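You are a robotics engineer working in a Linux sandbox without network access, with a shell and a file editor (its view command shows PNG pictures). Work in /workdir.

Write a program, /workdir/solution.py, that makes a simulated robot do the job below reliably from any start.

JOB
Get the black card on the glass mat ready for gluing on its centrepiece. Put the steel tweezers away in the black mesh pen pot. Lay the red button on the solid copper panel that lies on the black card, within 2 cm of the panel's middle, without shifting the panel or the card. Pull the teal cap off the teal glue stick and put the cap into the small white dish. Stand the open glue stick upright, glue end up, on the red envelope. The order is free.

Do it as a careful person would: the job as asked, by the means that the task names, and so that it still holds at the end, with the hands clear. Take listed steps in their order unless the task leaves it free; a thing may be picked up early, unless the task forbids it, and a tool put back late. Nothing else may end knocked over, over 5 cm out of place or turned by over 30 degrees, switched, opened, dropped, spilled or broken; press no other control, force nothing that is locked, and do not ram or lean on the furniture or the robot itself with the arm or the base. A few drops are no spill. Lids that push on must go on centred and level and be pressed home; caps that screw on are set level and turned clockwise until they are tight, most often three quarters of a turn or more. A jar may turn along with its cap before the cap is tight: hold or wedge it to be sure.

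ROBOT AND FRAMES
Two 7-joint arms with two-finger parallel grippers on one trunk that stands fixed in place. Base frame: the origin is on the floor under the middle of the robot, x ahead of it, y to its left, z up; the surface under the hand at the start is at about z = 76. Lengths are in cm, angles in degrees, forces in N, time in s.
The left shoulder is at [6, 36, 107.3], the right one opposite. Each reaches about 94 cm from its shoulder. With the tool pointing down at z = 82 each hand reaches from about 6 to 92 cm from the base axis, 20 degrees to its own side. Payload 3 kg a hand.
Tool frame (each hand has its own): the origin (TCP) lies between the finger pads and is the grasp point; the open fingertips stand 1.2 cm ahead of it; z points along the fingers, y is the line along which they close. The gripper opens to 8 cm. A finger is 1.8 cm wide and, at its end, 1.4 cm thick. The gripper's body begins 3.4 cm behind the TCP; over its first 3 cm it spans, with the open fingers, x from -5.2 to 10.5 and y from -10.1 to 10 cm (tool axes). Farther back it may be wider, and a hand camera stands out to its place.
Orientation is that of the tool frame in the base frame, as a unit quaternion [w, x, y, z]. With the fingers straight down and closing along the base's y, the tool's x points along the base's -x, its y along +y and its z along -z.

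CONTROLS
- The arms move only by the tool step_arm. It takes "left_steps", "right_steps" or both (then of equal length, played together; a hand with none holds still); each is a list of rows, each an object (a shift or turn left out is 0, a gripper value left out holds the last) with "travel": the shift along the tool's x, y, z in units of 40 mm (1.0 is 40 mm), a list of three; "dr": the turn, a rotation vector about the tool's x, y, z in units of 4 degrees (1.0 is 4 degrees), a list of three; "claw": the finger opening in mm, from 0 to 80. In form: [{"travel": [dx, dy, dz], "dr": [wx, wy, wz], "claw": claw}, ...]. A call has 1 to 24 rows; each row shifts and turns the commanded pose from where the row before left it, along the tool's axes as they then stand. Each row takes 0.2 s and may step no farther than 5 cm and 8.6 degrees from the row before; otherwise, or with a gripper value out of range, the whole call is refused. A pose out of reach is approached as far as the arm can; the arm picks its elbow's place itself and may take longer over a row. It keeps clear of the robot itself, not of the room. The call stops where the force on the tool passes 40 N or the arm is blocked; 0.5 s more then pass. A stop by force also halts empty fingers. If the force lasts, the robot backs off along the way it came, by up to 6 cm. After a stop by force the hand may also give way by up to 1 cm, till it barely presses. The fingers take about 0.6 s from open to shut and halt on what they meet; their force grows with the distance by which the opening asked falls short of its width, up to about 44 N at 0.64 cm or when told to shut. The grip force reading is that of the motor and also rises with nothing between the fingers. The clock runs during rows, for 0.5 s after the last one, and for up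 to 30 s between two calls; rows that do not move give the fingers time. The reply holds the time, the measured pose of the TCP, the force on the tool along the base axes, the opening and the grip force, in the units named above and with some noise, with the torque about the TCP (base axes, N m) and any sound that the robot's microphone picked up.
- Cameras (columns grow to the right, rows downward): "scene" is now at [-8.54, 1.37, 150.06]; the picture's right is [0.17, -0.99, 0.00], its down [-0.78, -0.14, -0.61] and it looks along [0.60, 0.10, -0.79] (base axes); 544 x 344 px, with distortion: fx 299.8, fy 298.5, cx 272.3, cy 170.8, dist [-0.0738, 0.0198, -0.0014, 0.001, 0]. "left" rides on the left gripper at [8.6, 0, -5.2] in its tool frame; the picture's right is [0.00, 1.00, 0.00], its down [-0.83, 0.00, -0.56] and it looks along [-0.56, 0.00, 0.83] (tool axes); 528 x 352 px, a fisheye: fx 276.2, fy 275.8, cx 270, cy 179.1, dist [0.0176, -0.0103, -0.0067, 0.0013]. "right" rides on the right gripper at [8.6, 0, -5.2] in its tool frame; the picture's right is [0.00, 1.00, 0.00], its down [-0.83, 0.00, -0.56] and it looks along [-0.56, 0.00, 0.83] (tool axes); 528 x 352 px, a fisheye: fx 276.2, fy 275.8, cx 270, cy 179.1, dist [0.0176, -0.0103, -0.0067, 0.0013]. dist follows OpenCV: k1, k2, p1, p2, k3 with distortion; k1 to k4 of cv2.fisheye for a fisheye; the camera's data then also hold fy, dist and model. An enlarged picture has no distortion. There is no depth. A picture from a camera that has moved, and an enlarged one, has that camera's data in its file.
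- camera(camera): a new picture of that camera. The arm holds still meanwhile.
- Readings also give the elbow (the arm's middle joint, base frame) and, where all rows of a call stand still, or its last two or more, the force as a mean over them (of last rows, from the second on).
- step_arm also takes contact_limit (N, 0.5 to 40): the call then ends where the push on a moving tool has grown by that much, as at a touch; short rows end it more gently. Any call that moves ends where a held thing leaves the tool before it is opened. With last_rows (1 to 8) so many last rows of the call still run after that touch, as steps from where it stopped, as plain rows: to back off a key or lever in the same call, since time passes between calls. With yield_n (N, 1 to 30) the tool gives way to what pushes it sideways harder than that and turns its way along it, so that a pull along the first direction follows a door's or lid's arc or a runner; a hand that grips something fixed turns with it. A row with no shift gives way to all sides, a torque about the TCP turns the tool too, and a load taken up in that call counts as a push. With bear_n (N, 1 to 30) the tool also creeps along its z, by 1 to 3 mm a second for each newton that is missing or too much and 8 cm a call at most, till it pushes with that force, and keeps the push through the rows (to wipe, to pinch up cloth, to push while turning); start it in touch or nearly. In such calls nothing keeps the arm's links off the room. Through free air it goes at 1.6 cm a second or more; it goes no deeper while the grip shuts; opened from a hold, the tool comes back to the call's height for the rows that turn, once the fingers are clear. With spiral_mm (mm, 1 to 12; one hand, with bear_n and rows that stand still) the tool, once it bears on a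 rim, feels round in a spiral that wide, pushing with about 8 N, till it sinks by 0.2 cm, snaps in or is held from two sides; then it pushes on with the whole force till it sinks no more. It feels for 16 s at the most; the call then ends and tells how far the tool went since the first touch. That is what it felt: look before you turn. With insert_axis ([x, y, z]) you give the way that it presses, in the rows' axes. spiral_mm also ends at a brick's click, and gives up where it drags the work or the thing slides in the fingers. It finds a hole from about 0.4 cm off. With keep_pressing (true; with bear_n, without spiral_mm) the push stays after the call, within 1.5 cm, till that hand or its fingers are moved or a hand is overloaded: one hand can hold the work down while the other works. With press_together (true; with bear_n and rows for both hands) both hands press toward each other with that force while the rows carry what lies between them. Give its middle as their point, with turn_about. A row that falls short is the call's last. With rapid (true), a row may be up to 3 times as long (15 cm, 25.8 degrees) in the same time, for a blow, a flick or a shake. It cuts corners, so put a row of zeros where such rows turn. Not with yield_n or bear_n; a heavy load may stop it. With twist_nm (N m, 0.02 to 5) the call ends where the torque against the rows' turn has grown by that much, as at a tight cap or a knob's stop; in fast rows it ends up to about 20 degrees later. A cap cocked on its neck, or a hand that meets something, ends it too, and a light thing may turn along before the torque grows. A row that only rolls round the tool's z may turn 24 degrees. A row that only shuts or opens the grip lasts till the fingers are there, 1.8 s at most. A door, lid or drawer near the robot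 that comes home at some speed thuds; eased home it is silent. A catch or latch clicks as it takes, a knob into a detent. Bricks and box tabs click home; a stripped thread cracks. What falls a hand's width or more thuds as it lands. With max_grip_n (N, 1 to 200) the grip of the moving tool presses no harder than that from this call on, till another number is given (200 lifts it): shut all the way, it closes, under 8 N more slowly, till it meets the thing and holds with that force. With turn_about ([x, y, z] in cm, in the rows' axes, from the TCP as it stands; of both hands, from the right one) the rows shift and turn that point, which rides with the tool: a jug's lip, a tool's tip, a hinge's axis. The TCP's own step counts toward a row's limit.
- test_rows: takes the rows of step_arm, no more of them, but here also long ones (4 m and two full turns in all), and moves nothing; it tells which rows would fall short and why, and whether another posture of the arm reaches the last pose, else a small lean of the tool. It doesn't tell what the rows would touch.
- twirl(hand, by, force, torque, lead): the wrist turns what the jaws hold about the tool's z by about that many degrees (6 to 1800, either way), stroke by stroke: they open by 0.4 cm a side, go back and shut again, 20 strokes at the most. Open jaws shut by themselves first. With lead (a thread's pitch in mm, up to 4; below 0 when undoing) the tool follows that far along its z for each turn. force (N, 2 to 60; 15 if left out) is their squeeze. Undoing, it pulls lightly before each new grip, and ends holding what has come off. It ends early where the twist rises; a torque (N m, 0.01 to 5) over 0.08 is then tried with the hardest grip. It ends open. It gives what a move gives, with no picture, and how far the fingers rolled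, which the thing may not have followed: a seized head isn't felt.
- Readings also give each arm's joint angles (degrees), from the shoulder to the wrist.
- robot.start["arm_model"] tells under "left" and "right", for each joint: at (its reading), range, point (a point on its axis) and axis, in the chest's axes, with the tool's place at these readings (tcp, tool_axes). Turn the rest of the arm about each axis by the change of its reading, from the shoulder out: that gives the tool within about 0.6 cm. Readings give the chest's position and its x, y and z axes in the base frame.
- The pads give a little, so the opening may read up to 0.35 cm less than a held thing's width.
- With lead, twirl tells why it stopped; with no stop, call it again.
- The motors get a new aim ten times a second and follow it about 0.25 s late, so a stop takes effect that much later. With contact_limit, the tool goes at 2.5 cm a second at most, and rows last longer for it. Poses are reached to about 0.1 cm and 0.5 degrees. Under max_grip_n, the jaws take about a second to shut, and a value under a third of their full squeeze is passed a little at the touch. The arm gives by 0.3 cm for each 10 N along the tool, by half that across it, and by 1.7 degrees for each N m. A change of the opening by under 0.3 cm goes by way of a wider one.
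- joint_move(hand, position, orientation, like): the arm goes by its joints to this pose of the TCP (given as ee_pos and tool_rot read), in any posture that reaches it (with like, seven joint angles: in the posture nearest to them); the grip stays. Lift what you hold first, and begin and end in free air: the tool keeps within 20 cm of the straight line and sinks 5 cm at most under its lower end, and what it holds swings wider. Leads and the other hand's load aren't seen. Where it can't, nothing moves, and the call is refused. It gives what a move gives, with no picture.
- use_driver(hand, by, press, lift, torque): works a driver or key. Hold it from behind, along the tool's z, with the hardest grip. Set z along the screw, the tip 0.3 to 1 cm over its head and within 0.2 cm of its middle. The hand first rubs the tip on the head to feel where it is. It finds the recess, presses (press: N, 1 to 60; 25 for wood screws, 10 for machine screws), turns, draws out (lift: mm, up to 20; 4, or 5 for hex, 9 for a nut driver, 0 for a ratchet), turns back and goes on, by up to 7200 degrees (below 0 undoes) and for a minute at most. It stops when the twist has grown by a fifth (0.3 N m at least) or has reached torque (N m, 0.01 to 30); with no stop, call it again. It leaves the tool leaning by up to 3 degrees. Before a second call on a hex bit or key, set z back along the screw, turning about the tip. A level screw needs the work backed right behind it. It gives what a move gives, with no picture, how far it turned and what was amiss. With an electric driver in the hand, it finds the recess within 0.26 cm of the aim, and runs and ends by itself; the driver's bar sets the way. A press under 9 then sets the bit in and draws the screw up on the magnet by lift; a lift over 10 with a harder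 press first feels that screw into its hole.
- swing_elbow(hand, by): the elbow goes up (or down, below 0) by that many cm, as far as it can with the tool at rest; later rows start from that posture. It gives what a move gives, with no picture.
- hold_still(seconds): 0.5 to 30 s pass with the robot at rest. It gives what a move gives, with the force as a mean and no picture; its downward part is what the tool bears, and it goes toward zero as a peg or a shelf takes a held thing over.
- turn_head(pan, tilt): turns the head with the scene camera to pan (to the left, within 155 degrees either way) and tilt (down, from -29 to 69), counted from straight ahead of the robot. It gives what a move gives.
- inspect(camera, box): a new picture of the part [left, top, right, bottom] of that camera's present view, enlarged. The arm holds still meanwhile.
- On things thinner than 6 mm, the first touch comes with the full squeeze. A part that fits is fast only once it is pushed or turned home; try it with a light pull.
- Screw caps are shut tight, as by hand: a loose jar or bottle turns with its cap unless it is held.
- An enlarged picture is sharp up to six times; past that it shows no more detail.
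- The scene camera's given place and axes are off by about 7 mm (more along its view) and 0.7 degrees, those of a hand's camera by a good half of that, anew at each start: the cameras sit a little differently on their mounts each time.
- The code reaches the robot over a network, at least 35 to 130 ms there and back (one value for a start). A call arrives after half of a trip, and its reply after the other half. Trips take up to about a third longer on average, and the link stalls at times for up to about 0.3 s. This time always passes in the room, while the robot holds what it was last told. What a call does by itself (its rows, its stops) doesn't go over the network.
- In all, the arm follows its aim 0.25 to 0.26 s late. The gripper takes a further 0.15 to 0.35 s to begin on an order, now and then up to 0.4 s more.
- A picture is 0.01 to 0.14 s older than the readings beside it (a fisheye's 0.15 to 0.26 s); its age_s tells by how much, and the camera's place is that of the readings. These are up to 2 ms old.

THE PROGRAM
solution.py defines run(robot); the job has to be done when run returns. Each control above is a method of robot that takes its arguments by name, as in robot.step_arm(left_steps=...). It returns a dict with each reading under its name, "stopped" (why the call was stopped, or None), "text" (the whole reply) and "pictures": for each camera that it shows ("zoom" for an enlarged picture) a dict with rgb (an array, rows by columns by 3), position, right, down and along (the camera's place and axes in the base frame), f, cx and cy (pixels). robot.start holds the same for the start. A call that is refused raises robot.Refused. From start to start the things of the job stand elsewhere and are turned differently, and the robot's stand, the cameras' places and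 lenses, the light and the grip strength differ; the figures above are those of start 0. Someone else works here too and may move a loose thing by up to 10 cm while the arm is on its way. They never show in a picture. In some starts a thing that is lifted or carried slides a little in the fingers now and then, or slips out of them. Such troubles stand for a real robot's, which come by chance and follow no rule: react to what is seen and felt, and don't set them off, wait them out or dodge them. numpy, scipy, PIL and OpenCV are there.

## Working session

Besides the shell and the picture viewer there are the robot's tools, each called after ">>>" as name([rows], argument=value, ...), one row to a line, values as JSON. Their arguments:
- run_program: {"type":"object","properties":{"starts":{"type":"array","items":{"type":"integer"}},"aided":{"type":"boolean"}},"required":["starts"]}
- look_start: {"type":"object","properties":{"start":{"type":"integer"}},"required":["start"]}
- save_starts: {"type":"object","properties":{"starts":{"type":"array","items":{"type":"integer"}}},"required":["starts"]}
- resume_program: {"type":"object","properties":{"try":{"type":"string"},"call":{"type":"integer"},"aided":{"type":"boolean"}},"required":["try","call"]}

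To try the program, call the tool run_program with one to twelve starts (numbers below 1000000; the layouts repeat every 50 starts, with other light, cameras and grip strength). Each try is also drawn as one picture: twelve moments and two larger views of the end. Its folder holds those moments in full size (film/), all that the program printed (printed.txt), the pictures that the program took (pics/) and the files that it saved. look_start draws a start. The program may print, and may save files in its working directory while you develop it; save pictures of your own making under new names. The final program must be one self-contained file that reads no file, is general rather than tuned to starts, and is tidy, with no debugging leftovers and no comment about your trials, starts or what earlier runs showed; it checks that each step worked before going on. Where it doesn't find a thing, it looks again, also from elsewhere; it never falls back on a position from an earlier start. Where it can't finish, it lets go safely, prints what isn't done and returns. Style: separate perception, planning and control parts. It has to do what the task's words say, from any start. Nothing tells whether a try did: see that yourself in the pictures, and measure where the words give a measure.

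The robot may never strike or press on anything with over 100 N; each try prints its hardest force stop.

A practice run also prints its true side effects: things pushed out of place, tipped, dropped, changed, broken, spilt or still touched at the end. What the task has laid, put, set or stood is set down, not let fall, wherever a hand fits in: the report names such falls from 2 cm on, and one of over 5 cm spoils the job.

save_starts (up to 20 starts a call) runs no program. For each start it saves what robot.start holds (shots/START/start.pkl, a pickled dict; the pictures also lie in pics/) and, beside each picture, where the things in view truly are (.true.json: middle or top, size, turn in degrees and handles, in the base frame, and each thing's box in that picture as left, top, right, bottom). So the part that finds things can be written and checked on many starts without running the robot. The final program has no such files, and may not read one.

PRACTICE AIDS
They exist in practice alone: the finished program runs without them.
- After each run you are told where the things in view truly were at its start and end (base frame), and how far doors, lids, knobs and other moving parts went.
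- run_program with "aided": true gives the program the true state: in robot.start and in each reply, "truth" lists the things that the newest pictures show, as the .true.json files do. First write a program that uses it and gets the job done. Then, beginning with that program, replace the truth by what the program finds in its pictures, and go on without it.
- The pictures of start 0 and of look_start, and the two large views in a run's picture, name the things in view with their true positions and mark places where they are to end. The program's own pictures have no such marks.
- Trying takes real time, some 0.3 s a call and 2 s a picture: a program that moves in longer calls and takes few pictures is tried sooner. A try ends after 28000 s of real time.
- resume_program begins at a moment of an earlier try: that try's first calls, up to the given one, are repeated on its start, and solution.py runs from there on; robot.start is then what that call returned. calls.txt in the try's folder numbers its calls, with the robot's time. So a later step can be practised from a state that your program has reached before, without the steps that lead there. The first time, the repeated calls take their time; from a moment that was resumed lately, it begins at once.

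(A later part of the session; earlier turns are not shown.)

>>> run_program(starts=[56,57,58,59,60,61,63,64,68,69], aided=true)

```text
start 56: the program ran to its end; ended at 349 s after 151 calls; force stops 0; side effects: none; picture: runs/017_start56/film.png
truly, at the start (base frame, cm): steel craft tweezers middle [76.6, -7.2, 76.8], turned -122.0 degrees; pen pot middle [33.8, -8.7, 80.9], turned -49.0 degrees; button middle [46.4, 27.5, 76.2], turned 148.0 degrees; copper spacer panel middle [58.7, 14.5, 76.6], turned -93.0 degrees; glue stick middle [45.0, -13.0, 80.3], turned -90.0 degrees; small dish middle [55.0, -7.2, 77.7], turned 89.0 degrees; red envelope middle [30.2, 23.6, 76.0], turned -81.0 degrees; red gel pen cap middle [36.5, -11.0, 86.7], turned -49.0 degrees; yellow gel pen cap middle [35.7, -11.7, 86.8], turned -49.0 degrees; glue stick cap middle [45.0, -13.0, 84.1], turned -90.0 degrees; red gel pen middle [34.7, -8.9, 82.3], turned -49.0 degrees; yellow gel pen middle [33.9, -9.6, 82.3], turned -49.0 degrees; clear glue cap middle [72.7, 26.1, 78.1], turned -90.0 degrees; black card panel middle [58.7, 14.7, 76.5], turned -94.0 degrees; glass craft mat middle [69.1, 14.7, 76.2], turned -90.0 degrees; copper offcut middle [76.3, 35.5, 76.6], turned 70.0 degrees
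truly, at the end (base frame, cm): steel craft tweezers middle [33.2, -10.3, 81.5], turned 157.0 degrees; pen pot middle [33.8, -8.7, 80.9], turned -49.0 degrees; button middle [58.5, 14.3, 76.8], turned 117.0 degrees; copper spacer panel middle [58.7, 14.5, 76.6], turned -93.0 degrees; glue stick middle [30.3, 23.8, 80.4], turned 156.0 degrees; small dish middle [55.0, -7.2, 77.7], turned 89.0 degrees; red envelope middle [30.2, 23.6, 76.0], turned -81.0 degrees; craft glue bottle middle [42.7, -57.0, 77.5], turned -90.0 degrees; white insert paper middle [59.0, -60.5, 76.0]; cream card base middle [57.5, -40.5, 76.0], turned -88.0 degrees; sliding press bed middle [69.4, 65.0, 81.3], slid to 0.0 (shut 0.0, open 17.0); ruler middle [51.5, 87.0, 76.1], turned -89.0 degrees; press crank middle [77.0, 61.8, 85.1], turned to 0.0 degrees (shut 0.0, open 360.0); yellow gel pen cap middle [36.5, -11.0, 86.5], turned -61.0 degrees
truly, parts that move: sliding press bed slides from 0 (shut) to 170 (open) mm: 0 at the start, 0 to 0 on the way, 0 at the end; press crank turns from 0 (shut) to 360 (open) degrees: 0 at the start, 0 to 0 on the way, 0 at the end; tweezer leg turns from 0 (shut) to 4 (open) degrees: -0 at the start, -0 to 0.1 on the way, -0 at the end
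[31] holding the button
[41] set the button down
[56] holding the tweezers
[83] set the tweezers down
[94] holding the stick
[106] pulled the cap off
[115] set the stick down
[127] set the cap down
[151] done: the button on the middle of the copper panel
[151] done: the tweezers in the pen pot
[151] done: the open glue stick upright on the envelope
[151] done: the cap in the dish
cpu 86.3

start 57: the program ran to its end; ended at 322 s after 140 calls; force stops 0; side effects: none; picture: runs/017_start57/film.png
truly, at the start (base frame, cm): steel craft tweezers middle [71.6, -17.1, 76.8], turned -122.0 degrees; pen pot middle [31.0, 0.3, 80.9], turned -98.0 degrees; button middle [30.7, 12.2, 76.2], turned -93.0 degrees; copper spacer panel middle [53.7, 4.5, 76.6], turned -93.0 degrees; glue stick middle [40.0, -23.0, 80.3], turned -90.0 degrees; small dish middle [55.2, -21.7, 77.7], turned -1.0 degrees; red envelope middle [31.3, 22.4, 76.0], turned -97.0 degrees; glue stick cap middle [40.0, -23.0, 84.1], turned -90.0 degrees; clear glue cap middle [67.7, 16.1, 78.1], turned -90.0 degrees; red gel pen cap middle [31.0, -3.3, 86.7], turned -98.0 degrees; yellow gel pen cap middle [29.9, -3.1, 86.8], turned -98.0 degrees; copper tree base middle [73.0, 11.0, 76.6], turned -63.0 degrees; wide copper tree tier middle [73.5, 12.2, 76.5], turned -30.0 degrees; glass craft mat middle [64.1, 4.7, 76.2], turned -90.0 degrees; copper offcut middle [71.3, 25.5, 76.6], turned 70.0 degrees; black card panel middle [53.7, 4.7, 76.5], turned -94.0 degrees
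truly, at the end (base frame, cm): steel craft tweezers middle [32.5, -1.5, 82.1], turned 63.0 degrees; pen pot middle [31.0, 0.3, 80.9], turned -98.0 degrees; button middle [53.4, 4.7, 76.8], turned -139.0 degrees; copper spacer panel middle [53.7, 4.5, 76.6], turned -93.0 degrees; glue stick middle [31.4, 22.5, 80.4], turned 105.0 degrees; small dish middle [55.2, -21.7, 77.7], turned -1.0 degrees; red envelope middle [31.3, 22.4, 76.0], turned -97.0 degrees; craft glue bottle middle [37.7, -67.0, 77.5], turned -90.0 degrees; cream card base middle [52.5, -50.5, 76.0], turned -88.0 degrees; sliding press bed middle [64.4, 55.0, 81.3], slid to 0.0 (shut 0.0, open 17.0); white insert paper middle [54.0, -70.5, 76.0]; ruler middle [46.5, 77.0, 76.1], turned -89.0 degrees; white background panel middle [56.5, -35.0, 76.0], turned -92.0 degrees; red mounting card middle [60.0, 71.5, 76.0], turned -96.0 degrees; press crank middle [72.0, 51.8, 85.1], turned to 0.0 degrees (shut 0.0, open 360.0); kraft gift tag middle [65.5, -43.5, 76.0], turned -94.0 degrees
truly, parts that move: sliding press bed slides from 0 (shut) to 170 (open) mm: 0 at the start, 0 to 0 on the way, 0 at the end; press crank turns from 0 (shut) to 360 (open) degrees: 0 at the start, 0 to 0 on the way, 0 at the end; tweezer leg turns from 0 (shut) to 4 (open) degrees: -0 at the start, -0 to 0.2 on the way, -0 at the end
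[28] holding the button
[38] set the button down
[50] holding the tweezers
[74] set the tweezers down
[84] holding the stick
[96] pulled the cap off
[105] set the stick down
[117] set the cap down
[140] done: the button on the middle of the copper panel
[140] done: the tweezers in the pen pot
[140] done: the open glue stick upright on the envelope
[140] done: the cap in the dish
cpu 84.7

start 58: the program ran to its end; ended at 346 s after 149 calls; force stops 0; side effects: none; picture: runs/017_start58/film.png
truly, at the start (base frame, cm): steel craft tweezers middle [71.6, -17.2, 76.8], turned -122.0 degrees; pen pot middle [25.4, -10.9, 80.9], turned 54.0 degrees; button middle [23.3, 23.1, 76.2], turned 51.0 degrees; copper spacer panel middle [53.7, 4.5, 76.6], turned -93.0 degrees; glue stick middle [40.0, -23.0, 80.3], turned -90.0 degrees; small dish middle [52.9, -19.7, 77.7], turned -90.0 degrees; red envelope middle [35.4, 8.1, 76.0], turned -95.0 degrees; glue stick cap middle [40.0, -23.0, 84.1], turned -90.0 degrees; clear glue cap middle [67.7, 16.1, 78.1], turned -90.0 degrees; black card panel middle [53.7, 4.7, 76.5], turned -94.0 degrees; glass craft mat middle [64.1, 4.7, 76.2], turned -90.0 degrees; yellow gel pen cap middle [27.9, -8.3, 86.8], turned 54.0 degrees; copper tree base middle [73.0, 11.0, 76.6], turned -63.0 degrees; wide copper tree tier middle [73.5, 12.2, 76.5], turned -30.0 degrees; red gel pen cap middle [27.1, -7.7, 86.7], turned 54.0 degrees; copper tree top middle [75.2, 9.4, 76.5], turned -63.0 degrees
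truly, at the end (base frame, cm): steel craft tweezers middle [24.4, -12.3, 81.5], turned 147.0 degrees; pen pot middle [25.4, -10.9, 80.9], turned 54.0 degrees; button middle [53.4, 4.5, 76.8], turned -9.0 degrees; copper spacer panel middle [53.6, 4.5, 76.6], turned -93.0 degrees; glue stick middle [35.4, 8.4, 80.4], turned 90.0 degrees; small dish middle [52.9, -19.7, 77.7], turned -90.0 degrees; red envelope middle [35.4, 8.1, 76.0], turned -95.0 degrees; craft glue bottle middle [37.7, -67.0, 77.5], turned -90.0 degrees; cream card base middle [52.5, -50.5, 76.0], turned -88.0 degrees; sliding press bed middle [64.4, 55.0, 81.3], slid to 0.0 (shut 0.0, open 17.0); white insert paper middle [54.0, -70.5, 76.0]; ruler middle [46.5, 77.0, 76.1], turned -89.0 degrees; white background panel middle [56.5, -35.0, 76.0], turned -92.0 degrees; red mounting card middle [60.0, 71.5, 76.0], turned -96.0 degrees; press crank middle [72.0, 51.8, 85.1], turned to 0.0 degrees (shut 0.0, open 360.0); kraft gift tag middle [65.5, -43.5, 76.0], turned -94.0 degrees
truly, parts that move: sliding press bed slides from 0 (shut) to 170 (open) mm: 0 at the start, 0 to 0 on the way, 0 at the end; press crank turns from 0 (shut) to 360 (open) degrees: 0 at the start, 0 to 0 on the way, 0 at the end; tweezer leg turns from 0 (shut) to 4 (open) degrees: -0 at the start, -0 to 0.1 on the way, -0 at the end
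[29] holding the button
[39] set the button down
[51] holding the tweezers
[78] set the tweezers down
[88] holding the stick
[102] pulled the cap off
[113] set the stick down
[125] set the cap down
[149] done: the button on the middle of the copper panel
[149] done: the tweezers in the pen pot
[149] done: the open glue stick upright on the envelope
[149] done: the cap in the dish
cpu 89.6

start 59: the program ran to its end; ended at 337 s after 145 calls; force stops 0; side effects: none; picture: runs/017_start59/film.png
truly, at the start (base frame, cm): steel craft tweezers middle [71.6, -7.2, 76.8], turned -122.0 degrees; pen pot middle [29.5, -13.5, 80.9], turned 22.0 degrees; button middle [42.0, 16.5, 76.2], turned 93.0 degrees; copper spacer panel middle [53.7, 14.5, 76.6], turned -93.0 degrees; glue stick middle [40.0, -13.0, 80.3], turned -90.0 degrees; small dish middle [51.4, -8.3, 77.7], turned 143.0 degrees; red envelope middle [28.3, 25.8, 76.0], turned 59.0 degrees; clear glue cap middle [67.7, 26.1, 78.1], turned -90.0 degrees; glue stick cap middle [40.0, -13.0, 84.1], turned -90.0 degrees; yellow gel pen cap middle [33.0, -12.6, 86.8], turned 22.0 degrees; red gel pen cap middle [32.6, -11.6, 86.7], turned 23.0 degrees; copper offcut middle [71.3, 35.5, 76.6], turned 70.0 degrees; copper offcut middle [73.2, 36.6, 76.5], turned 90.0 degrees; copper offcut middle [73.9, 34.9, 76.7], turned -95.0 degrees; copper offcut middle [73.6, 37.0, 76.6], turned 7.0 degrees; black card panel middle [53.7, 14.7, 76.5], turned -94.0 degrees
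truly, at the end (base frame, cm): steel craft tweezers middle [29.4, -11.4, 81.7], turned -178.0 degrees; pen pot middle [29.5, -13.5, 80.9], turned 22.0 degrees; button middle [53.9, 14.3, 76.8], turned 78.0 degrees; copper spacer panel middle [53.7, 14.5, 76.6], turned -93.0 degrees; glue stick middle [28.6, 26.2, 80.4], turned 135.0 degrees; small dish middle [51.4, -8.3, 77.7], turned 143.0 degrees; red envelope middle [28.3, 25.8, 76.0], turned 59.0 degrees; craft glue bottle middle [37.7, -57.0, 77.5], turned -90.0 degrees; white insert paper middle [54.0, -60.5, 76.0]; cream card base middle [52.5, -40.5, 76.0], turned -88.0 degrees; sliding press bed middle [64.4, 65.0, 81.3], slid to 0.0 (shut 0.0, open 17.0); press crank middle [72.0, 61.8, 85.1], turned to 0.0 degrees (shut 0.0, open 360.0); lid middle [73.0, -57.0, 81.5], turned -90.0 degrees; ruler middle [46.5, 87.0, 76.1], turned -89.0 degrees; white background panel middle [56.5, -25.0, 76.0], turned -92.0 degrees; gold beads jar middle [73.0, -57.0, 78.9], turned -90.0 degrees
truly, parts that move: sliding press bed slides from 0 (shut) to 170 (open) mm: 0 at the start, 0 to 0 on the way, 0 at the end; press crank turns from 0 (shut) to 360 (open) degrees: 0 at the start, 0 to 0 on the way, 0 at the end; tweezer leg turns from 0 (shut) to 4 (open) degrees: -0 at the start, -0 to 0.2 on the way, -0 at the end
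[30] holding the button
[40] set the button down
[52] holding the tweezers
[79] set the tweezers down
[90] holding the stick
[102] pulled the cap off
[111] set the stick down
[121] set the cap down
[145] done: the button on the middle of the copper panel
[145] done: the tweezers in the pen pot
[145] done: the open glue stick upright on the envelope
[145] done: the cap in the dish
cpu 83.0

start 60: the program ran to its end; ended at 342 s after 151 calls; force stops 0; side effects: none; picture: runs/017_start60/film.png
truly, at the start (base frame, cm): steel craft tweezers middle [86.6, -12.2, 76.8], turned -122.0 degrees; pen pot middle [38.3, -17.8, 80.9], turned 101.0 degrees; button middle [49.8, 6.8, 76.2], turned -100.0 degrees; copper spacer panel middle [68.7, 9.5, 76.6], turned -93.0 degrees; glue stick middle [55.0, -18.0, 80.3], turned -90.0 degrees; small dish middle [68.5, -16.4, 77.7], turned 82.0 degrees; red envelope middle [44.1, 30.4, 76.0], turned 10.0 degrees; glue stick cap middle [55.0, -18.0, 84.1], turned -90.0 degrees; white background panel middle [71.5, -30.0, 76.0], turned -92.0 degrees; cream card base middle [67.5, -45.5, 76.0], turned -88.0 degrees; yellow gel pen cap middle [38.2, -14.2, 86.8], turned 101.0 degrees; red gel pen cap middle [37.1, -14.4, 86.7], turned 101.0 degrees; cream greeting label middle [80.5, -28.5, 76.0], turned -87.0 degrees; kraft gift tag middle [80.5, -38.5, 76.0], turned -94.0 degrees; yellow gel pen middle [38.7, -17.0, 82.3], turned 101.0 degrees; red gel pen middle [37.6, -17.2, 82.3], turned 101.0 degrees
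truly, at the end (base frame, cm): steel craft tweezers middle [37.8, -19.4, 81.5], turned 165.0 degrees; pen pot middle [38.3, -17.8, 80.9], turned 101.0 degrees; button middle [68.6, 9.8, 76.8], turned -159.0 degrees; copper spacer panel middle [68.7, 9.5, 76.6], turned -93.0 degrees; glue stick middle [43.9, 30.1, 80.4], turned -105.0 degrees; small dish middle [68.5, -16.4, 77.7], turned 82.0 degrees; red envelope middle [44.1, 30.4, 76.0], turned 10.0 degrees; craft glue bottle middle [52.7, -62.0, 77.5], turned -90.0 degrees; tweezer leg middle [38.2, -19.2, 81.8], turned to -0.0 degrees (shut 0.0, open 4.0); cream card base middle [67.5, -45.5, 76.0], turned -88.0 degrees; red gel pen middle [37.8, -17.2, 82.2], turned 106.0 degrees; yellow gel pen middle [38.7, -17.0, 82.3], turned 101.0 degrees; red gel pen cap middle [37.2, -14.4, 86.7], turned 106.0 degrees; yellow gel pen cap middle [38.2, -14.2, 86.8], turned 101.0 degrees; white insert paper middle [69.0, -65.5, 76.0]; ruler middle [61.5, 82.0, 76.1], turned -89.0 degrees
truly, parts that move: tweezer leg turns from 0 (shut) to 4 (open) degrees: -0 at the start, -0 to 0.3 on the way, -0 at the end; sliding press bed slides from 0 (shut) to 170 (open) mm: 0 at the start, 0 to 0 on the way, 0 at the end
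[30] holding the button
[40] set the button down
[52] holding the tweezers
[84] set the tweezers down
[94] holding the stick
[106] pulled the cap off
[115] set the stick down
[126] set the cap down
[151] done: the button on the middle of the copper panel
[151] done: the tweezers in the pen pot
[151] done: the open glue stick upright on the envelope
[151] done: the cap in the dish
cpu 87.8

start 61: the program ran to its end; ended at 328 s after 150 calls; force stops 0; side effects: none; picture: runs/017_start61/film.png
truly, at the start (base frame, cm): steel craft tweezers middle [71.6, -7.1, 76.8], turned -122.0 degrees; pen pot middle [25.4, -19.4, 80.9], turned 88.0 degrees; button middle [40.9, 30.4, 76.2], turned 109.0 degrees; copper spacer panel middle [53.7, 14.5, 76.6], turned -93.0 degrees; glue stick middle [40.0, -13.0, 80.3], turned -90.0 degrees; small dish middle [54.8, -7.3, 77.7], turned 178.0 degrees; red envelope middle [28.5, 24.0, 76.0], turned -154.0 degrees; glue stick cap middle [40.0, -13.0, 84.1], turned -90.0 degrees; yellow gel pen cap middle [26.1, -15.9, 86.8], turned 87.0 degrees; red gel pen cap middle [25.0, -15.8, 86.7], turned 88.0 degrees; clear glue cap middle [67.7, 26.1, 78.1], turned -90.0 degrees; black card panel middle [53.7, 14.7, 76.5], turned -94.0 degrees; copper offcut middle [71.3, 35.5, 76.6], turned 70.0 degrees; yellow gel pen middle [26.0, -18.7, 82.3], turned 87.0 degrees; glass craft mat middle [64.1, 14.7, 76.2], turned -90.0 degrees; copper offcut middle [73.2, 36.6, 76.5], turned 90.0 degrees
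truly, at the end (base frame, cm): steel craft tweezers middle [24.7, -21.0, 81.6], turned 156.0 degrees; pen pot middle [25.4, -19.4, 80.9], turned 88.0 degrees; button middle [53.8, 14.5, 76.8], turned 79.0 degrees; copper spacer panel middle [53.7, 14.5, 76.6], turned -93.0 degrees; glue stick middle [28.7, 24.4, 80.4], turned 151.0 degrees; small dish middle [54.8, -7.3, 77.7], turned 178.0 degrees; red envelope middle [28.5, 24.0, 76.0], turned -154.0 degrees; craft glue bottle middle [37.7, -57.0, 77.5], turned -90.0 degrees; white insert paper middle [54.0, -60.5, 76.0]; cream card base middle [52.5, -40.5, 76.0], turned -88.0 degrees; sliding press bed middle [64.4, 65.0, 81.3], slid to 0.0 (shut 0.0, open 17.0); tweezer leg middle [25.2, -21.0, 81.8], turned to -0.0 degrees (shut 0.0, open 4.0); press crank middle [72.0, 61.8, 85.1], turned to 0.0 degrees (shut 0.0, open 360.0); yellow gel pen middle [26.0, -18.7, 82.3], turned 88.0 degrees; red gel pen middle [25.0, -18.6, 82.3], turned 90.0 degrees; lid middle [73.0, -57.0, 81.5], turned -90.0 degrees
truly, parts that move: sliding press bed slides from 0 (shut) to 170 (open) mm: 0 at the start, 0 to 0 on the way, 0 at the end; press crank turns from 0 (shut) to 360 (open) degrees: 0 at the start, 0 to 0 on the way, 0 at the end; tweezer leg turns from 0 (shut) to 4 (open) degrees: -0 at the start, -0 to 0.2 on the way, -0 at the end
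[31] holding the button
[41] set the button down
[53] holding the tweezers
[82] set the tweezers down
[93] holding the stick
[105] pulled the cap off
[114] set the stick down
[126] set the cap down
[150] done: the button on the middle of the copper panel
[150] done: the tweezers in the pen pot
[150] done: the open glue stick upright on the envelope
[150] done: the cap in the dish
cpu 80.4

start 63: the program ran to its end; ended at 327 s after 145 calls; force stops 0; side effects: none; picture: runs/017_start63/film.png
truly, at the start (base frame, cm): steel craft tweezers middle [71.6, -7.2, 76.8], turned -122.0 degrees; pen pot middle [28.7, -7.0, 80.9], turned 160.0 degrees; button middle [37.3, 35.3, 76.2], turned 46.0 degrees; copper spacer panel middle [53.7, 14.5, 76.6], turned -93.0 degrees; glue stick middle [40.0, -13.0, 80.3], turned -90.0 degrees; small dish middle [53.8, -7.9, 77.7], turned -98.0 degrees; red envelope middle [34.6, 19.4, 76.0], turned -155.0 degrees; glue stick cap middle [40.0, -13.0, 84.1], turned -90.0 degrees; yellow gel pen cap middle [25.5, -5.3, 86.8], turned 160.0 degrees; red gel pen cap middle [25.2, -6.3, 86.7], turned 160.0 degrees; yellow gel pen middle [28.2, -6.2, 82.3], turned 160.0 degrees; red gel pen middle [27.8, -7.3, 82.3], turned 160.0 degrees; copper art deco frame middle [54.6, 4.6, 76.5], turned -95.0 degrees; white background panel middle [56.5, -25.0, 76.0], turned -92.0 degrees; cream greeting label middle [65.5, -23.5, 76.0], turned -87.0 degrees; clear glue cap middle [67.7, 26.1, 78.1], turned -90.0 degrees
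truly, at the end (base frame, cm): steel craft tweezers middle [29.6, -8.3, 81.4], turned -153.0 degrees; pen pot middle [28.7, -7.0, 80.9], turned 160.0 degrees; button middle [53.6, 14.5, 76.8], turned 46.0 degrees; copper spacer panel middle [53.7, 14.5, 76.6], turned -93.0 degrees; glue stick middle [34.7, 19.6, 80.4], turned 135.0 degrees; small dish middle [53.8, -7.9, 77.7], turned -98.0 degrees; red envelope middle [34.6, 19.4, 76.0], turned -155.0 degrees; craft glue bottle middle [37.7, -57.0, 77.5], turned -90.0 degrees; white insert paper middle [54.0, -60.5, 76.0]; cream card base middle [52.5, -40.5, 76.0], turned -88.0 degrees; sliding press bed middle [64.4, 65.0, 81.3], slid to 0.0 (shut 0.0, open 17.0); press crank middle [72.0, 61.8, 85.1], turned to 0.0 degrees (shut 0.0, open 360.0); lid middle [73.0, -57.0, 81.5], turned -90.0 degrees; ruler middle [46.5, 87.0, 76.1], turned -89.0 degrees; white background panel middle [56.5, -25.0, 76.0], turned -92.0 degrees; gold beads jar middle [73.0, -57.0, 78.9], turned -90.0 degrees
truly, parts that move: sliding press bed slides from 0 (shut) to 170 (open) mm: 0 at the start, 0 to 0 on the way, 0 at the end; press crank turns from 0 (shut) to 360 (open) degrees: 0 at the start, 0 to 0 on the way, 0 at the end; tweezer leg turns from 0 (shut) to 4 (open) degrees: -0 at the start, -0 to 0.2 on the way, -0 at the end
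[31] holding the button
[41] set the button down
[53] holding the tweezers
[78] set the tweezers down
[88] holding the stick
[100] pulled the cap off
[109] set the stick down
[121] set the cap down
[145] done: the button on the middle of the copper panel
[145] done: the tweezers in the pen pot
[145] done: the open glue stick upright on the envelope
[145] done: the cap in the dish
cpu 82.7

start 64: the program ran to its end; ended at 192 s after 76 calls; force stops 0; side effects: none; picture: runs/017_start64/film.png
truly, at the start (base frame, cm): steel craft tweezers middle [86.6, -12.2, 76.8], turned -122.0 degrees; pen pot middle [48.3, 9.6, 80.9], turned -12.0 degrees; button middle [53.1, 17.0, 76.2], turned -116.0 degrees; copper spacer panel middle [68.7, 9.5, 76.6], turned -93.0 degrees; glue stick middle [55.0, -18.0, 80.3], turned -90.0 degrees; small dish middle [73.2, -16.4, 77.7], turned -94.0 degrees; red envelope middle [39.8, 22.0, 76.0], turned -7.0 degrees; short lamp head middle [80.8, -27.5, 133.6], turned to 0.0 degrees (shut -60.0, open 60.0); red gel pen cap middle [51.9, 9.4, 86.7], turned -12.0 degrees; yellow gel pen cap middle [51.7, 8.3, 86.8], turned -12.0 degrees; glue stick cap middle [55.0, -18.0, 84.1], turned -90.0 degrees; red gel pen middle [49.1, 10.0, 82.3], turned -12.0 degrees; yellow gel pen middle [48.9, 8.9, 82.3], turned -12.0 degrees; white background panel middle [71.5, -30.0, 76.0], turned -92.0 degrees; cream greeting label middle [80.5, -28.5, 76.0], turned -87.0 degrees
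truly, at the end (base frame, cm): steel craft tweezers middle [36.1, 2.6, 76.3], turned -90.0 degrees; pen pot middle [48.3, 9.6, 80.9], turned -12.0 degrees; button middle [68.7, 9.1, 76.8], turned -90.0 degrees; copper spacer panel middle [68.7, 9.5, 76.6], turned -93.0 degrees; glue stick middle [55.0, -18.0, 80.3], turned -90.0 degrees; small dish middle [73.2, -16.4, 77.7], turned -94.0 degrees; red envelope middle [39.8, 22.0, 76.0], turned -7.0 degrees; craft glue bottle middle [52.7, -62.0, 77.5], turned -90.0 degrees; cream card base middle [67.5, -45.5, 76.0], turned -88.0 degrees; white insert paper middle [69.0, -65.5, 76.0]; glue stick cap middle [55.0, -18.0, 84.1], turned -90.0 degrees
truly, parts that move: short lamp head turns from -60 (shut) to 60 (open) degrees: 0 at the start, 0 to 0 on the way, 0 at the end; tweezer leg turns from 0 (shut) to 4 (open) degrees: -0 at the start, -0 to -0 on the way, -0 at the end; sliding press bed slides from 0 (shut) to 170 (open) mm: 0 at the start, 0 to 0 on the way, 0 at the end; press crank turns from 0 (shut) to 360 (open) degrees: 0 at the start, 0 to 0 on the way, 0 at the end
[32] holding the button
[42] set the button down
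[56] holding the tweezers
[68] setback: no way to reach it clear of other things
[68] setback: no way to reach it clear of other things
[68] setback: no way to reach it clear of other things
[68] setback: no way to reach it clear of other things
[68] setback: no way to reach it clear of other things
[68] setback: no way to reach it clear of other things
[68] setback: no way to reach it clear of other things
[68] setback: no way to reach it clear of other things
[68] setback: no way to reach it clear of other things
[70] heard thud
[76] done: the button on the middle of the copper panel
[76] NOT done: the tweezers in the pen pot
[76] NOT done: the open glue stick upright on the envelope
[76] NOT done: the cap in the dish
cpu 55.1

start 68: the program ran to its end; ended at 327 s after 145 calls; force stops 0; side effects: none; picture: runs/017_start68/film.png
truly, at the start (base frame, cm): steel craft tweezers middle [71.6, -7.2, 76.8], turned -122.0 degrees; pen pot middle [28.7, -21.8, 80.9], turned 52.0 degrees; button middle [19.8, 23.3, 76.2], turned 145.0 degrees; copper spacer panel middle [53.7, 14.5, 76.6], turned -93.0 degrees; glue stick middle [40.0, -13.0, 80.3], turned -90.0 degrees; small dish middle [56.4, -10.2, 77.7], turned -97.0 degrees; red envelope middle [26.6, 13.9, 76.0], turned -14.0 degrees; glue stick cap middle [40.0, -13.0, 84.1], turned -90.0 degrees; yellow gel pen cap middle [31.3, -19.3, 86.8], turned 52.0 degrees; red gel pen cap middle [30.5, -18.7, 86.7], turned 52.0 degrees; white background panel middle [56.5, -25.0, 76.0], turned -92.0 degrees; yellow gel pen middle [29.6, -21.6, 82.3], turned 52.0 degrees; red gel pen middle [28.7, -20.9, 82.3], turned 52.0 degrees; black card panel middle [53.7, 14.7, 76.5], turned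 -94.0 degrees; clear glue cap middle [67.7, 26.1, 78.1], turned -90.0 degrees; cream greeting label middle [65.5, -23.5, 76.0], turned -87.0 degrees
truly, at the end (base frame, cm): steel craft tweezers middle [28.7, -23.3, 81.5], turned 3.0 degrees; pen pot middle [28.7, -21.8, 80.9], turned 52.0 degrees; button middle [53.5, 14.4, 76.8], turned 84.0 degrees; copper spacer panel middle [53.7, 14.5, 76.6], turned -93.0 degrees; glue stick middle [26.8, 14.2, 80.4], turned 135.0 degrees; small dish middle [56.4, -10.2, 77.7], turned -97.0 degrees; red envelope middle [26.6, 13.9, 76.0], turned -14.0 degrees; craft glue bottle middle [37.7, -57.0, 77.5], turned -90.0 degrees; white insert paper middle [54.0, -60.5, 76.0]; cream card base middle [52.5, -40.5, 76.0], turned -88.0 degrees; sliding press bed middle [64.4, 65.0, 81.3], slid to 0.0 (shut 0.0, open 17.0); tweezer leg middle [28.7, -23.2, 82.0], turned to -0.0 degrees (shut 0.0, open 4.0); yellow gel pen cap middle [31.3, -19.3, 86.7], turned 50.0 degrees; yellow gel pen middle [29.5, -21.5, 82.3], turned 50.0 degrees; red gel pen cap middle [30.5, -18.7, 86.7], turned 51.0 degrees; red gel pen middle [28.7, -20.9, 82.2], turned 51.0 degrees
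truly, parts that move: sliding press bed slides from 0 (shut) to 170 (open) mm: 0 at the start, 0 to 0 on the way, 0 at the end; press crank turns from 0 (shut) to 360 (open) degrees: 0 at the start, 0 to 0 on the way, 0 at the end; tweezer leg turns from 0 (shut) to 4 (open) degrees: -0 at the start, -0 to 0.1 on the way, -0 at the end
[30] holding the button
[40] set the button down
[49] holding the tweezers
[75] set the tweezers down
[86] holding the stick
[98] pulled the cap off
[109] set the stick down
[121] set the cap down
[145] done: the button on the middle of the copper panel
[145] done: the tweezers in the pen pot
[145] done: the open glue stick upright on the envelope
[145] done: the cap in the dish
cpu 79.1

start 69: the program ran to its end; ended at 335 s after 151 calls; force stops 0; side effects: none; picture: runs/017_start69/film.png
truly, at the start (base frame, cm): steel craft tweezers middle [71.6, -7.2, 76.8], turned -122.0 degrees; pen pot middle [32.8, -22.4, 80.9], turned 135.0 degrees; button middle [35.6, 35.6, 76.2], turned -1.0 degrees; copper spacer panel middle [53.7, 14.5, 76.6], turned -93.0 degrees; glue stick middle [40.0, -13.0, 80.3], turned -90.0 degrees; small dish middle [57.3, -7.2, 77.7], turned 102.0 degrees; red envelope middle [28.9, 22.2, 76.0], turned 54.0 degrees; short lamp head middle [65.8, -22.5, 133.6], turned to 0.0 degrees (shut -60.0, open 60.0); yellow gel pen cap middle [30.7, -19.5, 86.8], turned 135.0 degrees; red gel pen cap middle [29.9, -20.2, 86.7], turned 135.0 degrees; glue stick cap middle [40.0, -13.0, 84.1], turned -90.0 degrees; yellow gel pen middle [32.7, -21.5, 82.3], turned 135.0 degrees; red gel pen middle [31.9, -22.3, 82.3], turned 135.0 degrees; clear glue cap middle [67.7, 26.1, 78.1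], turned -90.0 degrees; black card panel middle [53.7, 14.7, 76.5], turned -94.0 degrees; glass craft mat middle [64.1, 14.7, 76.2], turned -90.0 degrees
truly, at the end (base frame, cm): steel craft tweezers middle [34.2, -23.1, 81.5], turned 65.0 degrees; pen pot middle [32.8, -22.4, 80.9], turned 135.0 degrees; button middle [53.7, 14.3, 76.8], turned -1.0 degrees; copper spacer panel middle [53.7, 14.5, 76.6], turned -94.0 degrees; glue stick middle [29.2, 22.0, 80.4], turned 28.0 degrees; small dish middle [57.3, -7.2, 77.7], turned 102.0 degrees; red envelope middle [28.9, 22.2, 76.0], turned 54.0 degrees; craft glue bottle middle [37.7, -57.0, 77.5], turned -90.0 degrees; white insert paper middle [54.0, -60.5, 76.0]; cream card base middle [52.5, -40.5, 76.0], turned -88.0 degrees; sliding press bed middle [64.4, 65.0, 81.3], slid to 0.0 (shut 0.0, open 17.0); tweezer leg middle [34.1, -23.0, 82.0], turned to -0.0 degrees (shut 0.0, open 4.0); red gel pen middle [31.9, -22.3, 82.2], turned 134.0 degrees; red gel pen cap middle [29.9, -20.3, 86.7], turned 134.0 degrees; yellow gel pen middle [32.6, -21.6, 82.2], turned 126.0 degrees; yellow gel pen cap middle [30.6, -19.6, 86.7], turned 126.0 degrees
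truly, parts that move: short lamp head turns from -60 (shut) to 60 (open) degrees: 0 at the start, 0 to 0 on the way, 0 at the end; sliding press bed slides from 0 (shut) to 170 (open) mm: 0 at the start, 0 to 0 on the way, 0 at the end; press crank turns from 0 (shut) to 360 (open) degrees: 0 at the start, 0 to 0 on the way, 0 at the end; tweezer leg turns from 0 (shut) to 4 (open) degrees: -0 at the start, -0 to -0 on the way, -0 at the end
[31] holding the button
[41] set the button down
[49] things have changed on the way to the tweezers; planning anew
[58] holding the tweezers
[85] set the tweezers down
[93] holding the stick
[107] pulled the cap off
[116] set the stick down
[128] set the cap down
[151] done: the button on the middle of the copper panel
[151] done: the tweezers in the pen pot
[151] done: the open glue stick upright on the envelope
[151] done: the cap in the dish
cpu 86.2
```

```bash
cd /workdir && ls && wc -l src/* && cat build.sh && cat src/a_common.py
```

```text
__pycache__
build.sh
dev
pics
runs
shots
solution.py
src
start0
view
  204 src/a_common.py
  145 src/b1_views.py
  145 src/b2_search.py
   92 src/b3_shapes.py
   77 src/b4_calibration.py
  199 src/b5_eyes.py
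  244 src/c2_grips.py
  312 src/c_planning.py
  124 src/d_control.py
  410 src/e_job.py
 1952 total
#!/bin/bash
# build.sh truth|dev|final
cd /workdir
case $1 in
 truth) cat src/a_common.py dev/truth_eyes.py src/c_planning.py src/c2_grips.py src/d_control.py src/e_job.py $2 dev/spy.py > solution.py;;
 dev) cat src/a_common.py src/b*.py src/c_planning.py src/c2_grips.py src/d_control.py src/e_job.py $2 dev/spy.py > solution.py;;
 final) cat src/a_common.py src/b*.py src/c_planning.py src/c2_grips.py src/d_control.py src/e_job.py > solution.py;;
esac
python3 -m py_compile solution.py && wc -l solution.py
"""Gets a card ready for gluing: button on the copper panel, tweezers in the pen pot,
glue stick opened and stood on the envelope, its cap in the dish.

The parts, in order: the things and their measures, perception (pictures to poses),
planning (poses to collision-free motions), control (motions to robot calls), and the job.
Lengths are in cm, angles in degrees, forces in N; a pose is a 4 x 4 matrix in the base frame.
"""
import copy
import itertools
import time
from dataclasses import dataclass, field, replace
from functools import cached_property

import cv2
import numpy as np
from scipy.optimize import least_squares
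from scipy.spatial.transform import Rotation

# ======================================================================================
# The things and their measures
# ======================================================================================

DESK = 76.0
MAT = DESK + 0.5
DESK_EDGE = 46.2                        # from the mat's middle to the desk's near edge
WORK_AREA = (12.0, 104.0, -46.0, 54.0)  # x from, x to, y from, y to

BUTTON_RADIUS, BUTTON_HEIGHT = 1.08, 0.38
TWEEZERS_LENGTH, TWEEZERS_HEIGHT = 12.0, 0.55
STICK_RADIUS, STICK_SHOULDER, STICK_LENGTH, GLUE_RADIUS = 1.22, 6.4, 8.7, 0.92
CAP_RADIUS, CAP_LENGTH = 1.25, 3.3
CAPPED_LENGTH = STICK_SHOULDER + CAP_LENGTH
POT_RADIUS, POT_FOOT_RADIUS, POT_HEIGHT, POT_FLOOR = 4.0, 3.65, 9.8, 0.35
PEN_RADIUS, PEN_LENGTH, PEN_CAP_LENGTH = 0.5, 14.1, 4.4
DISH_RADIUS, DISH_FLOOR_RADIUS, DISH_HEIGHT, DISH_FLOOR = 5.5, 3.3, 2.4, 0.8
PANEL_SIZE, CARD_SIZE, ENVELOPE_SIZE, MAT_SIZE = (11.7, 7.8), (14.3, 10.4), (16.2, 11.4), (61.0, 38.0)

X, Y, Z = np.eye(3)


@dataclass
class Thing:
    """Where a thing is.

    The origin is the middle of its underside, except for the tweezers and the cap (their
    middle). The tweezers' x points to the handle, the stick's z to its glue end and the
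    cap's z to its closed end.
    """
    name: str
    pose: np.ndarray
    capped: bool = False                      # of the stick
    pens: list = field(default_factory=list)  # of the pot: (foot, top) of each pen
    evidence: float = 0.0                     # of the lying cap: that its ends have been told apart

    @property
    def at(self):
        return self.pose[:3, 3]

    @property
    def upright(self):
        return abs(self.pose[2, 2]) > 0.8

    @property
    def lying(self):
        """Whether it is a long thing on its side."""
        return self.upright if self.name == 'tweezers' else not self.upright

    def balls(self):
        """Its bulk as rows of x, y, z, radius in its own frame."""
        if self.name == 'button':
            return np.array([[0.8 * np.cos(a), 0.8 * np.sin(a), 0.2, 0.25] for a in np.arange(8) * np.pi / 4])
        if self.name == 'tweezers':
            return np.array([[x, 0, 0, np.interp(x, [-6, -2, 1, 6], [0.1, 0.6, 0.65, 0.4])] for x in np.linspace(-5.9, 5.6, 13)])
        if self.name == 'cap':
            return np.array([[0, 0, z, CAP_RADIUS] for z in (-0.6, 0.6)])
        length = CAPPED_LENGTH if self.capped else STICK_LENGTH
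        return np.array([[0, 0, z, CAP_RADIUS] for z in np.linspace(1.1, length - 1.1, 7)])


class Setback(Exception):
    """A step did not work; the job goes on from what is then seen and felt."""


class LostSight(Setback):
    """A thing is no longer where it was believed to be."""


class Slip(LostSight):
    """A thing has left the fingers; thing is where it was held last."""

    def __init__(self, thing):
        super().__init__(f'the {thing.name} slipped out of the fingers')
        self.thing = thing


def unit(v):
    return np.asarray(v, float) / np.linalg.norm(v, axis=-1, keepdims=True)


def heading(angle):
    a = np.radians(angle)
    return np.stack([np.cos(a), np.sin(a), np.zeros_like(a)], -1)


def shift(offset):
    pose = np.eye(4)
    pose[:3, 3] = offset
    return pose


def turn(axis, angle):
    pose = np.eye(4)
    pose[:3, :3] = Rotation.from_rotvec(axis * angle, degrees=True).as_matrix()
    return pose


def as_pose(numbers):
    """Three shifts and a rotation vector as a pose; stacks give stacks."""
    numbers = np.asarray(numbers, float)
    poses = np.broadcast_to(np.eye(4), numbers.shape[:-1] + (4, 4)).copy()
    poses[..., :3, :3] = Rotation.from_rotvec(numbers[..., 3:], degrees=True).as_matrix()
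    poses[..., :3, 3] = numbers[..., :3]
    return poses


def frame(origin, z, x):
    """The pose with this origin and z axis, and its x axis as near to x as can be."""
    z = unit(z)
    x = unit(x - z * np.dot(x, z))
    pose = shift(origin)
    pose[:3, :3] = np.stack([x, np.cross(z, x), z], 1)
    return pose


def backed(pose, distance):
    return pose @ shift(-distance * Z)


def lifted(pose, height):
    return shift(height * Z) @ pose


def inverse(pose):
    return np.linalg.inv(pose)


def carry(poses, points):
    """Points (k, 3) of a frame, for one pose or a stack of them, in the base frame."""
    return points @ np.swapaxes(poses[..., :3, :3], -1, -2) + poses[..., None, :3, 3]


def apart(a, b):
    """Distance and angle between two poses."""
    angle = np.degrees(Rotation.from_matrix(a[:3, :3].T @ b[:3, :3]).magnitude())
    return np.linalg.norm(a[:3, 3] - b[:3, 3]), angle


def level_distance(a, b):
    return np.linalg.norm(np.asarray(a)[..., :2] - np.asarray(b)[..., :2], axis=-1)


def between(a, b, shares):
    """Poses along the straight way from pose a to pose b."""
    shares = np.asarray(shares, float)[:, None]
    swing = Rotation.from_matrix(a[:3, :3].T @ b[:3, :3]).as_rotvec()
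    poses = np.tile(np.eye(4), (len(shares), 1, 1))
    poses[:, :3, :3] = a[:3, :3] @ Rotation.from_rotvec(swing * shares).as_matrix()
    poses[:, :3, 3] = a[:3, 3] + (b[:3, 3] - a[:3, 3]) * shares
    return poses


def distance_to_rod(points, a, b):
    along = np.clip((points - a) @ (b - a) / ((b - a) @ (b - a)), 0, 1)
    return np.linalg.norm(points - a - along[..., None] * (b - a), axis=-1)


def box_points(low, high, spacing):
    """Points all over the faces of a box."""
    ticks = [np.linspace(a, b, max(2, int(np.ceil((b - a) / spacing)) + 1)) for a, b in zip(low, high)]
    points = np.array(list(itertools.product(*ticks)))
    return points[(np.isclose(points, low) | np.isclose(points, high)).any(1)]


# The hand in its tool frame, as boxes (low corner, high corner).
FINGERTIP = 1.2
HAND_BOXES = [
    ((-2.1, -10.3, -6.5), (2.1, 10.3, -3.5)),    # body, front
    ((-2.9, -10.3, -12.5), (2.9, 10.3, -6.5)),   # body, back
    ((-2.4, -8.8, -15.3), (2.4, 8.8, -12.5)),    # wrist grip
    ((-5.2, -1.8, -8.4), (-3.0, 1.8, -4.6)),     # block
    ((7.4, -1.3, -8.4), (10.5, 1.3, -5.3)),      # camera
    ((2.9, -0.6, -9.8), (7.4, 0.6, -7.8)),       # its bracket
]


def finger_boxes(gap):
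    boxes = []
    for side in (-1, 1):
        for inner, outer, back, front in ((0.0, 1.4, -1.0, FINGERTIP), (0.8, 2.7, -3.5, -1.0)):
            y0, y1 = sorted((side * (gap / 2 + inner), side * (gap / 2 + outer)))
            boxes.append(((-0.9, y0, back), (0.9, y1, front)))
    return boxes
```

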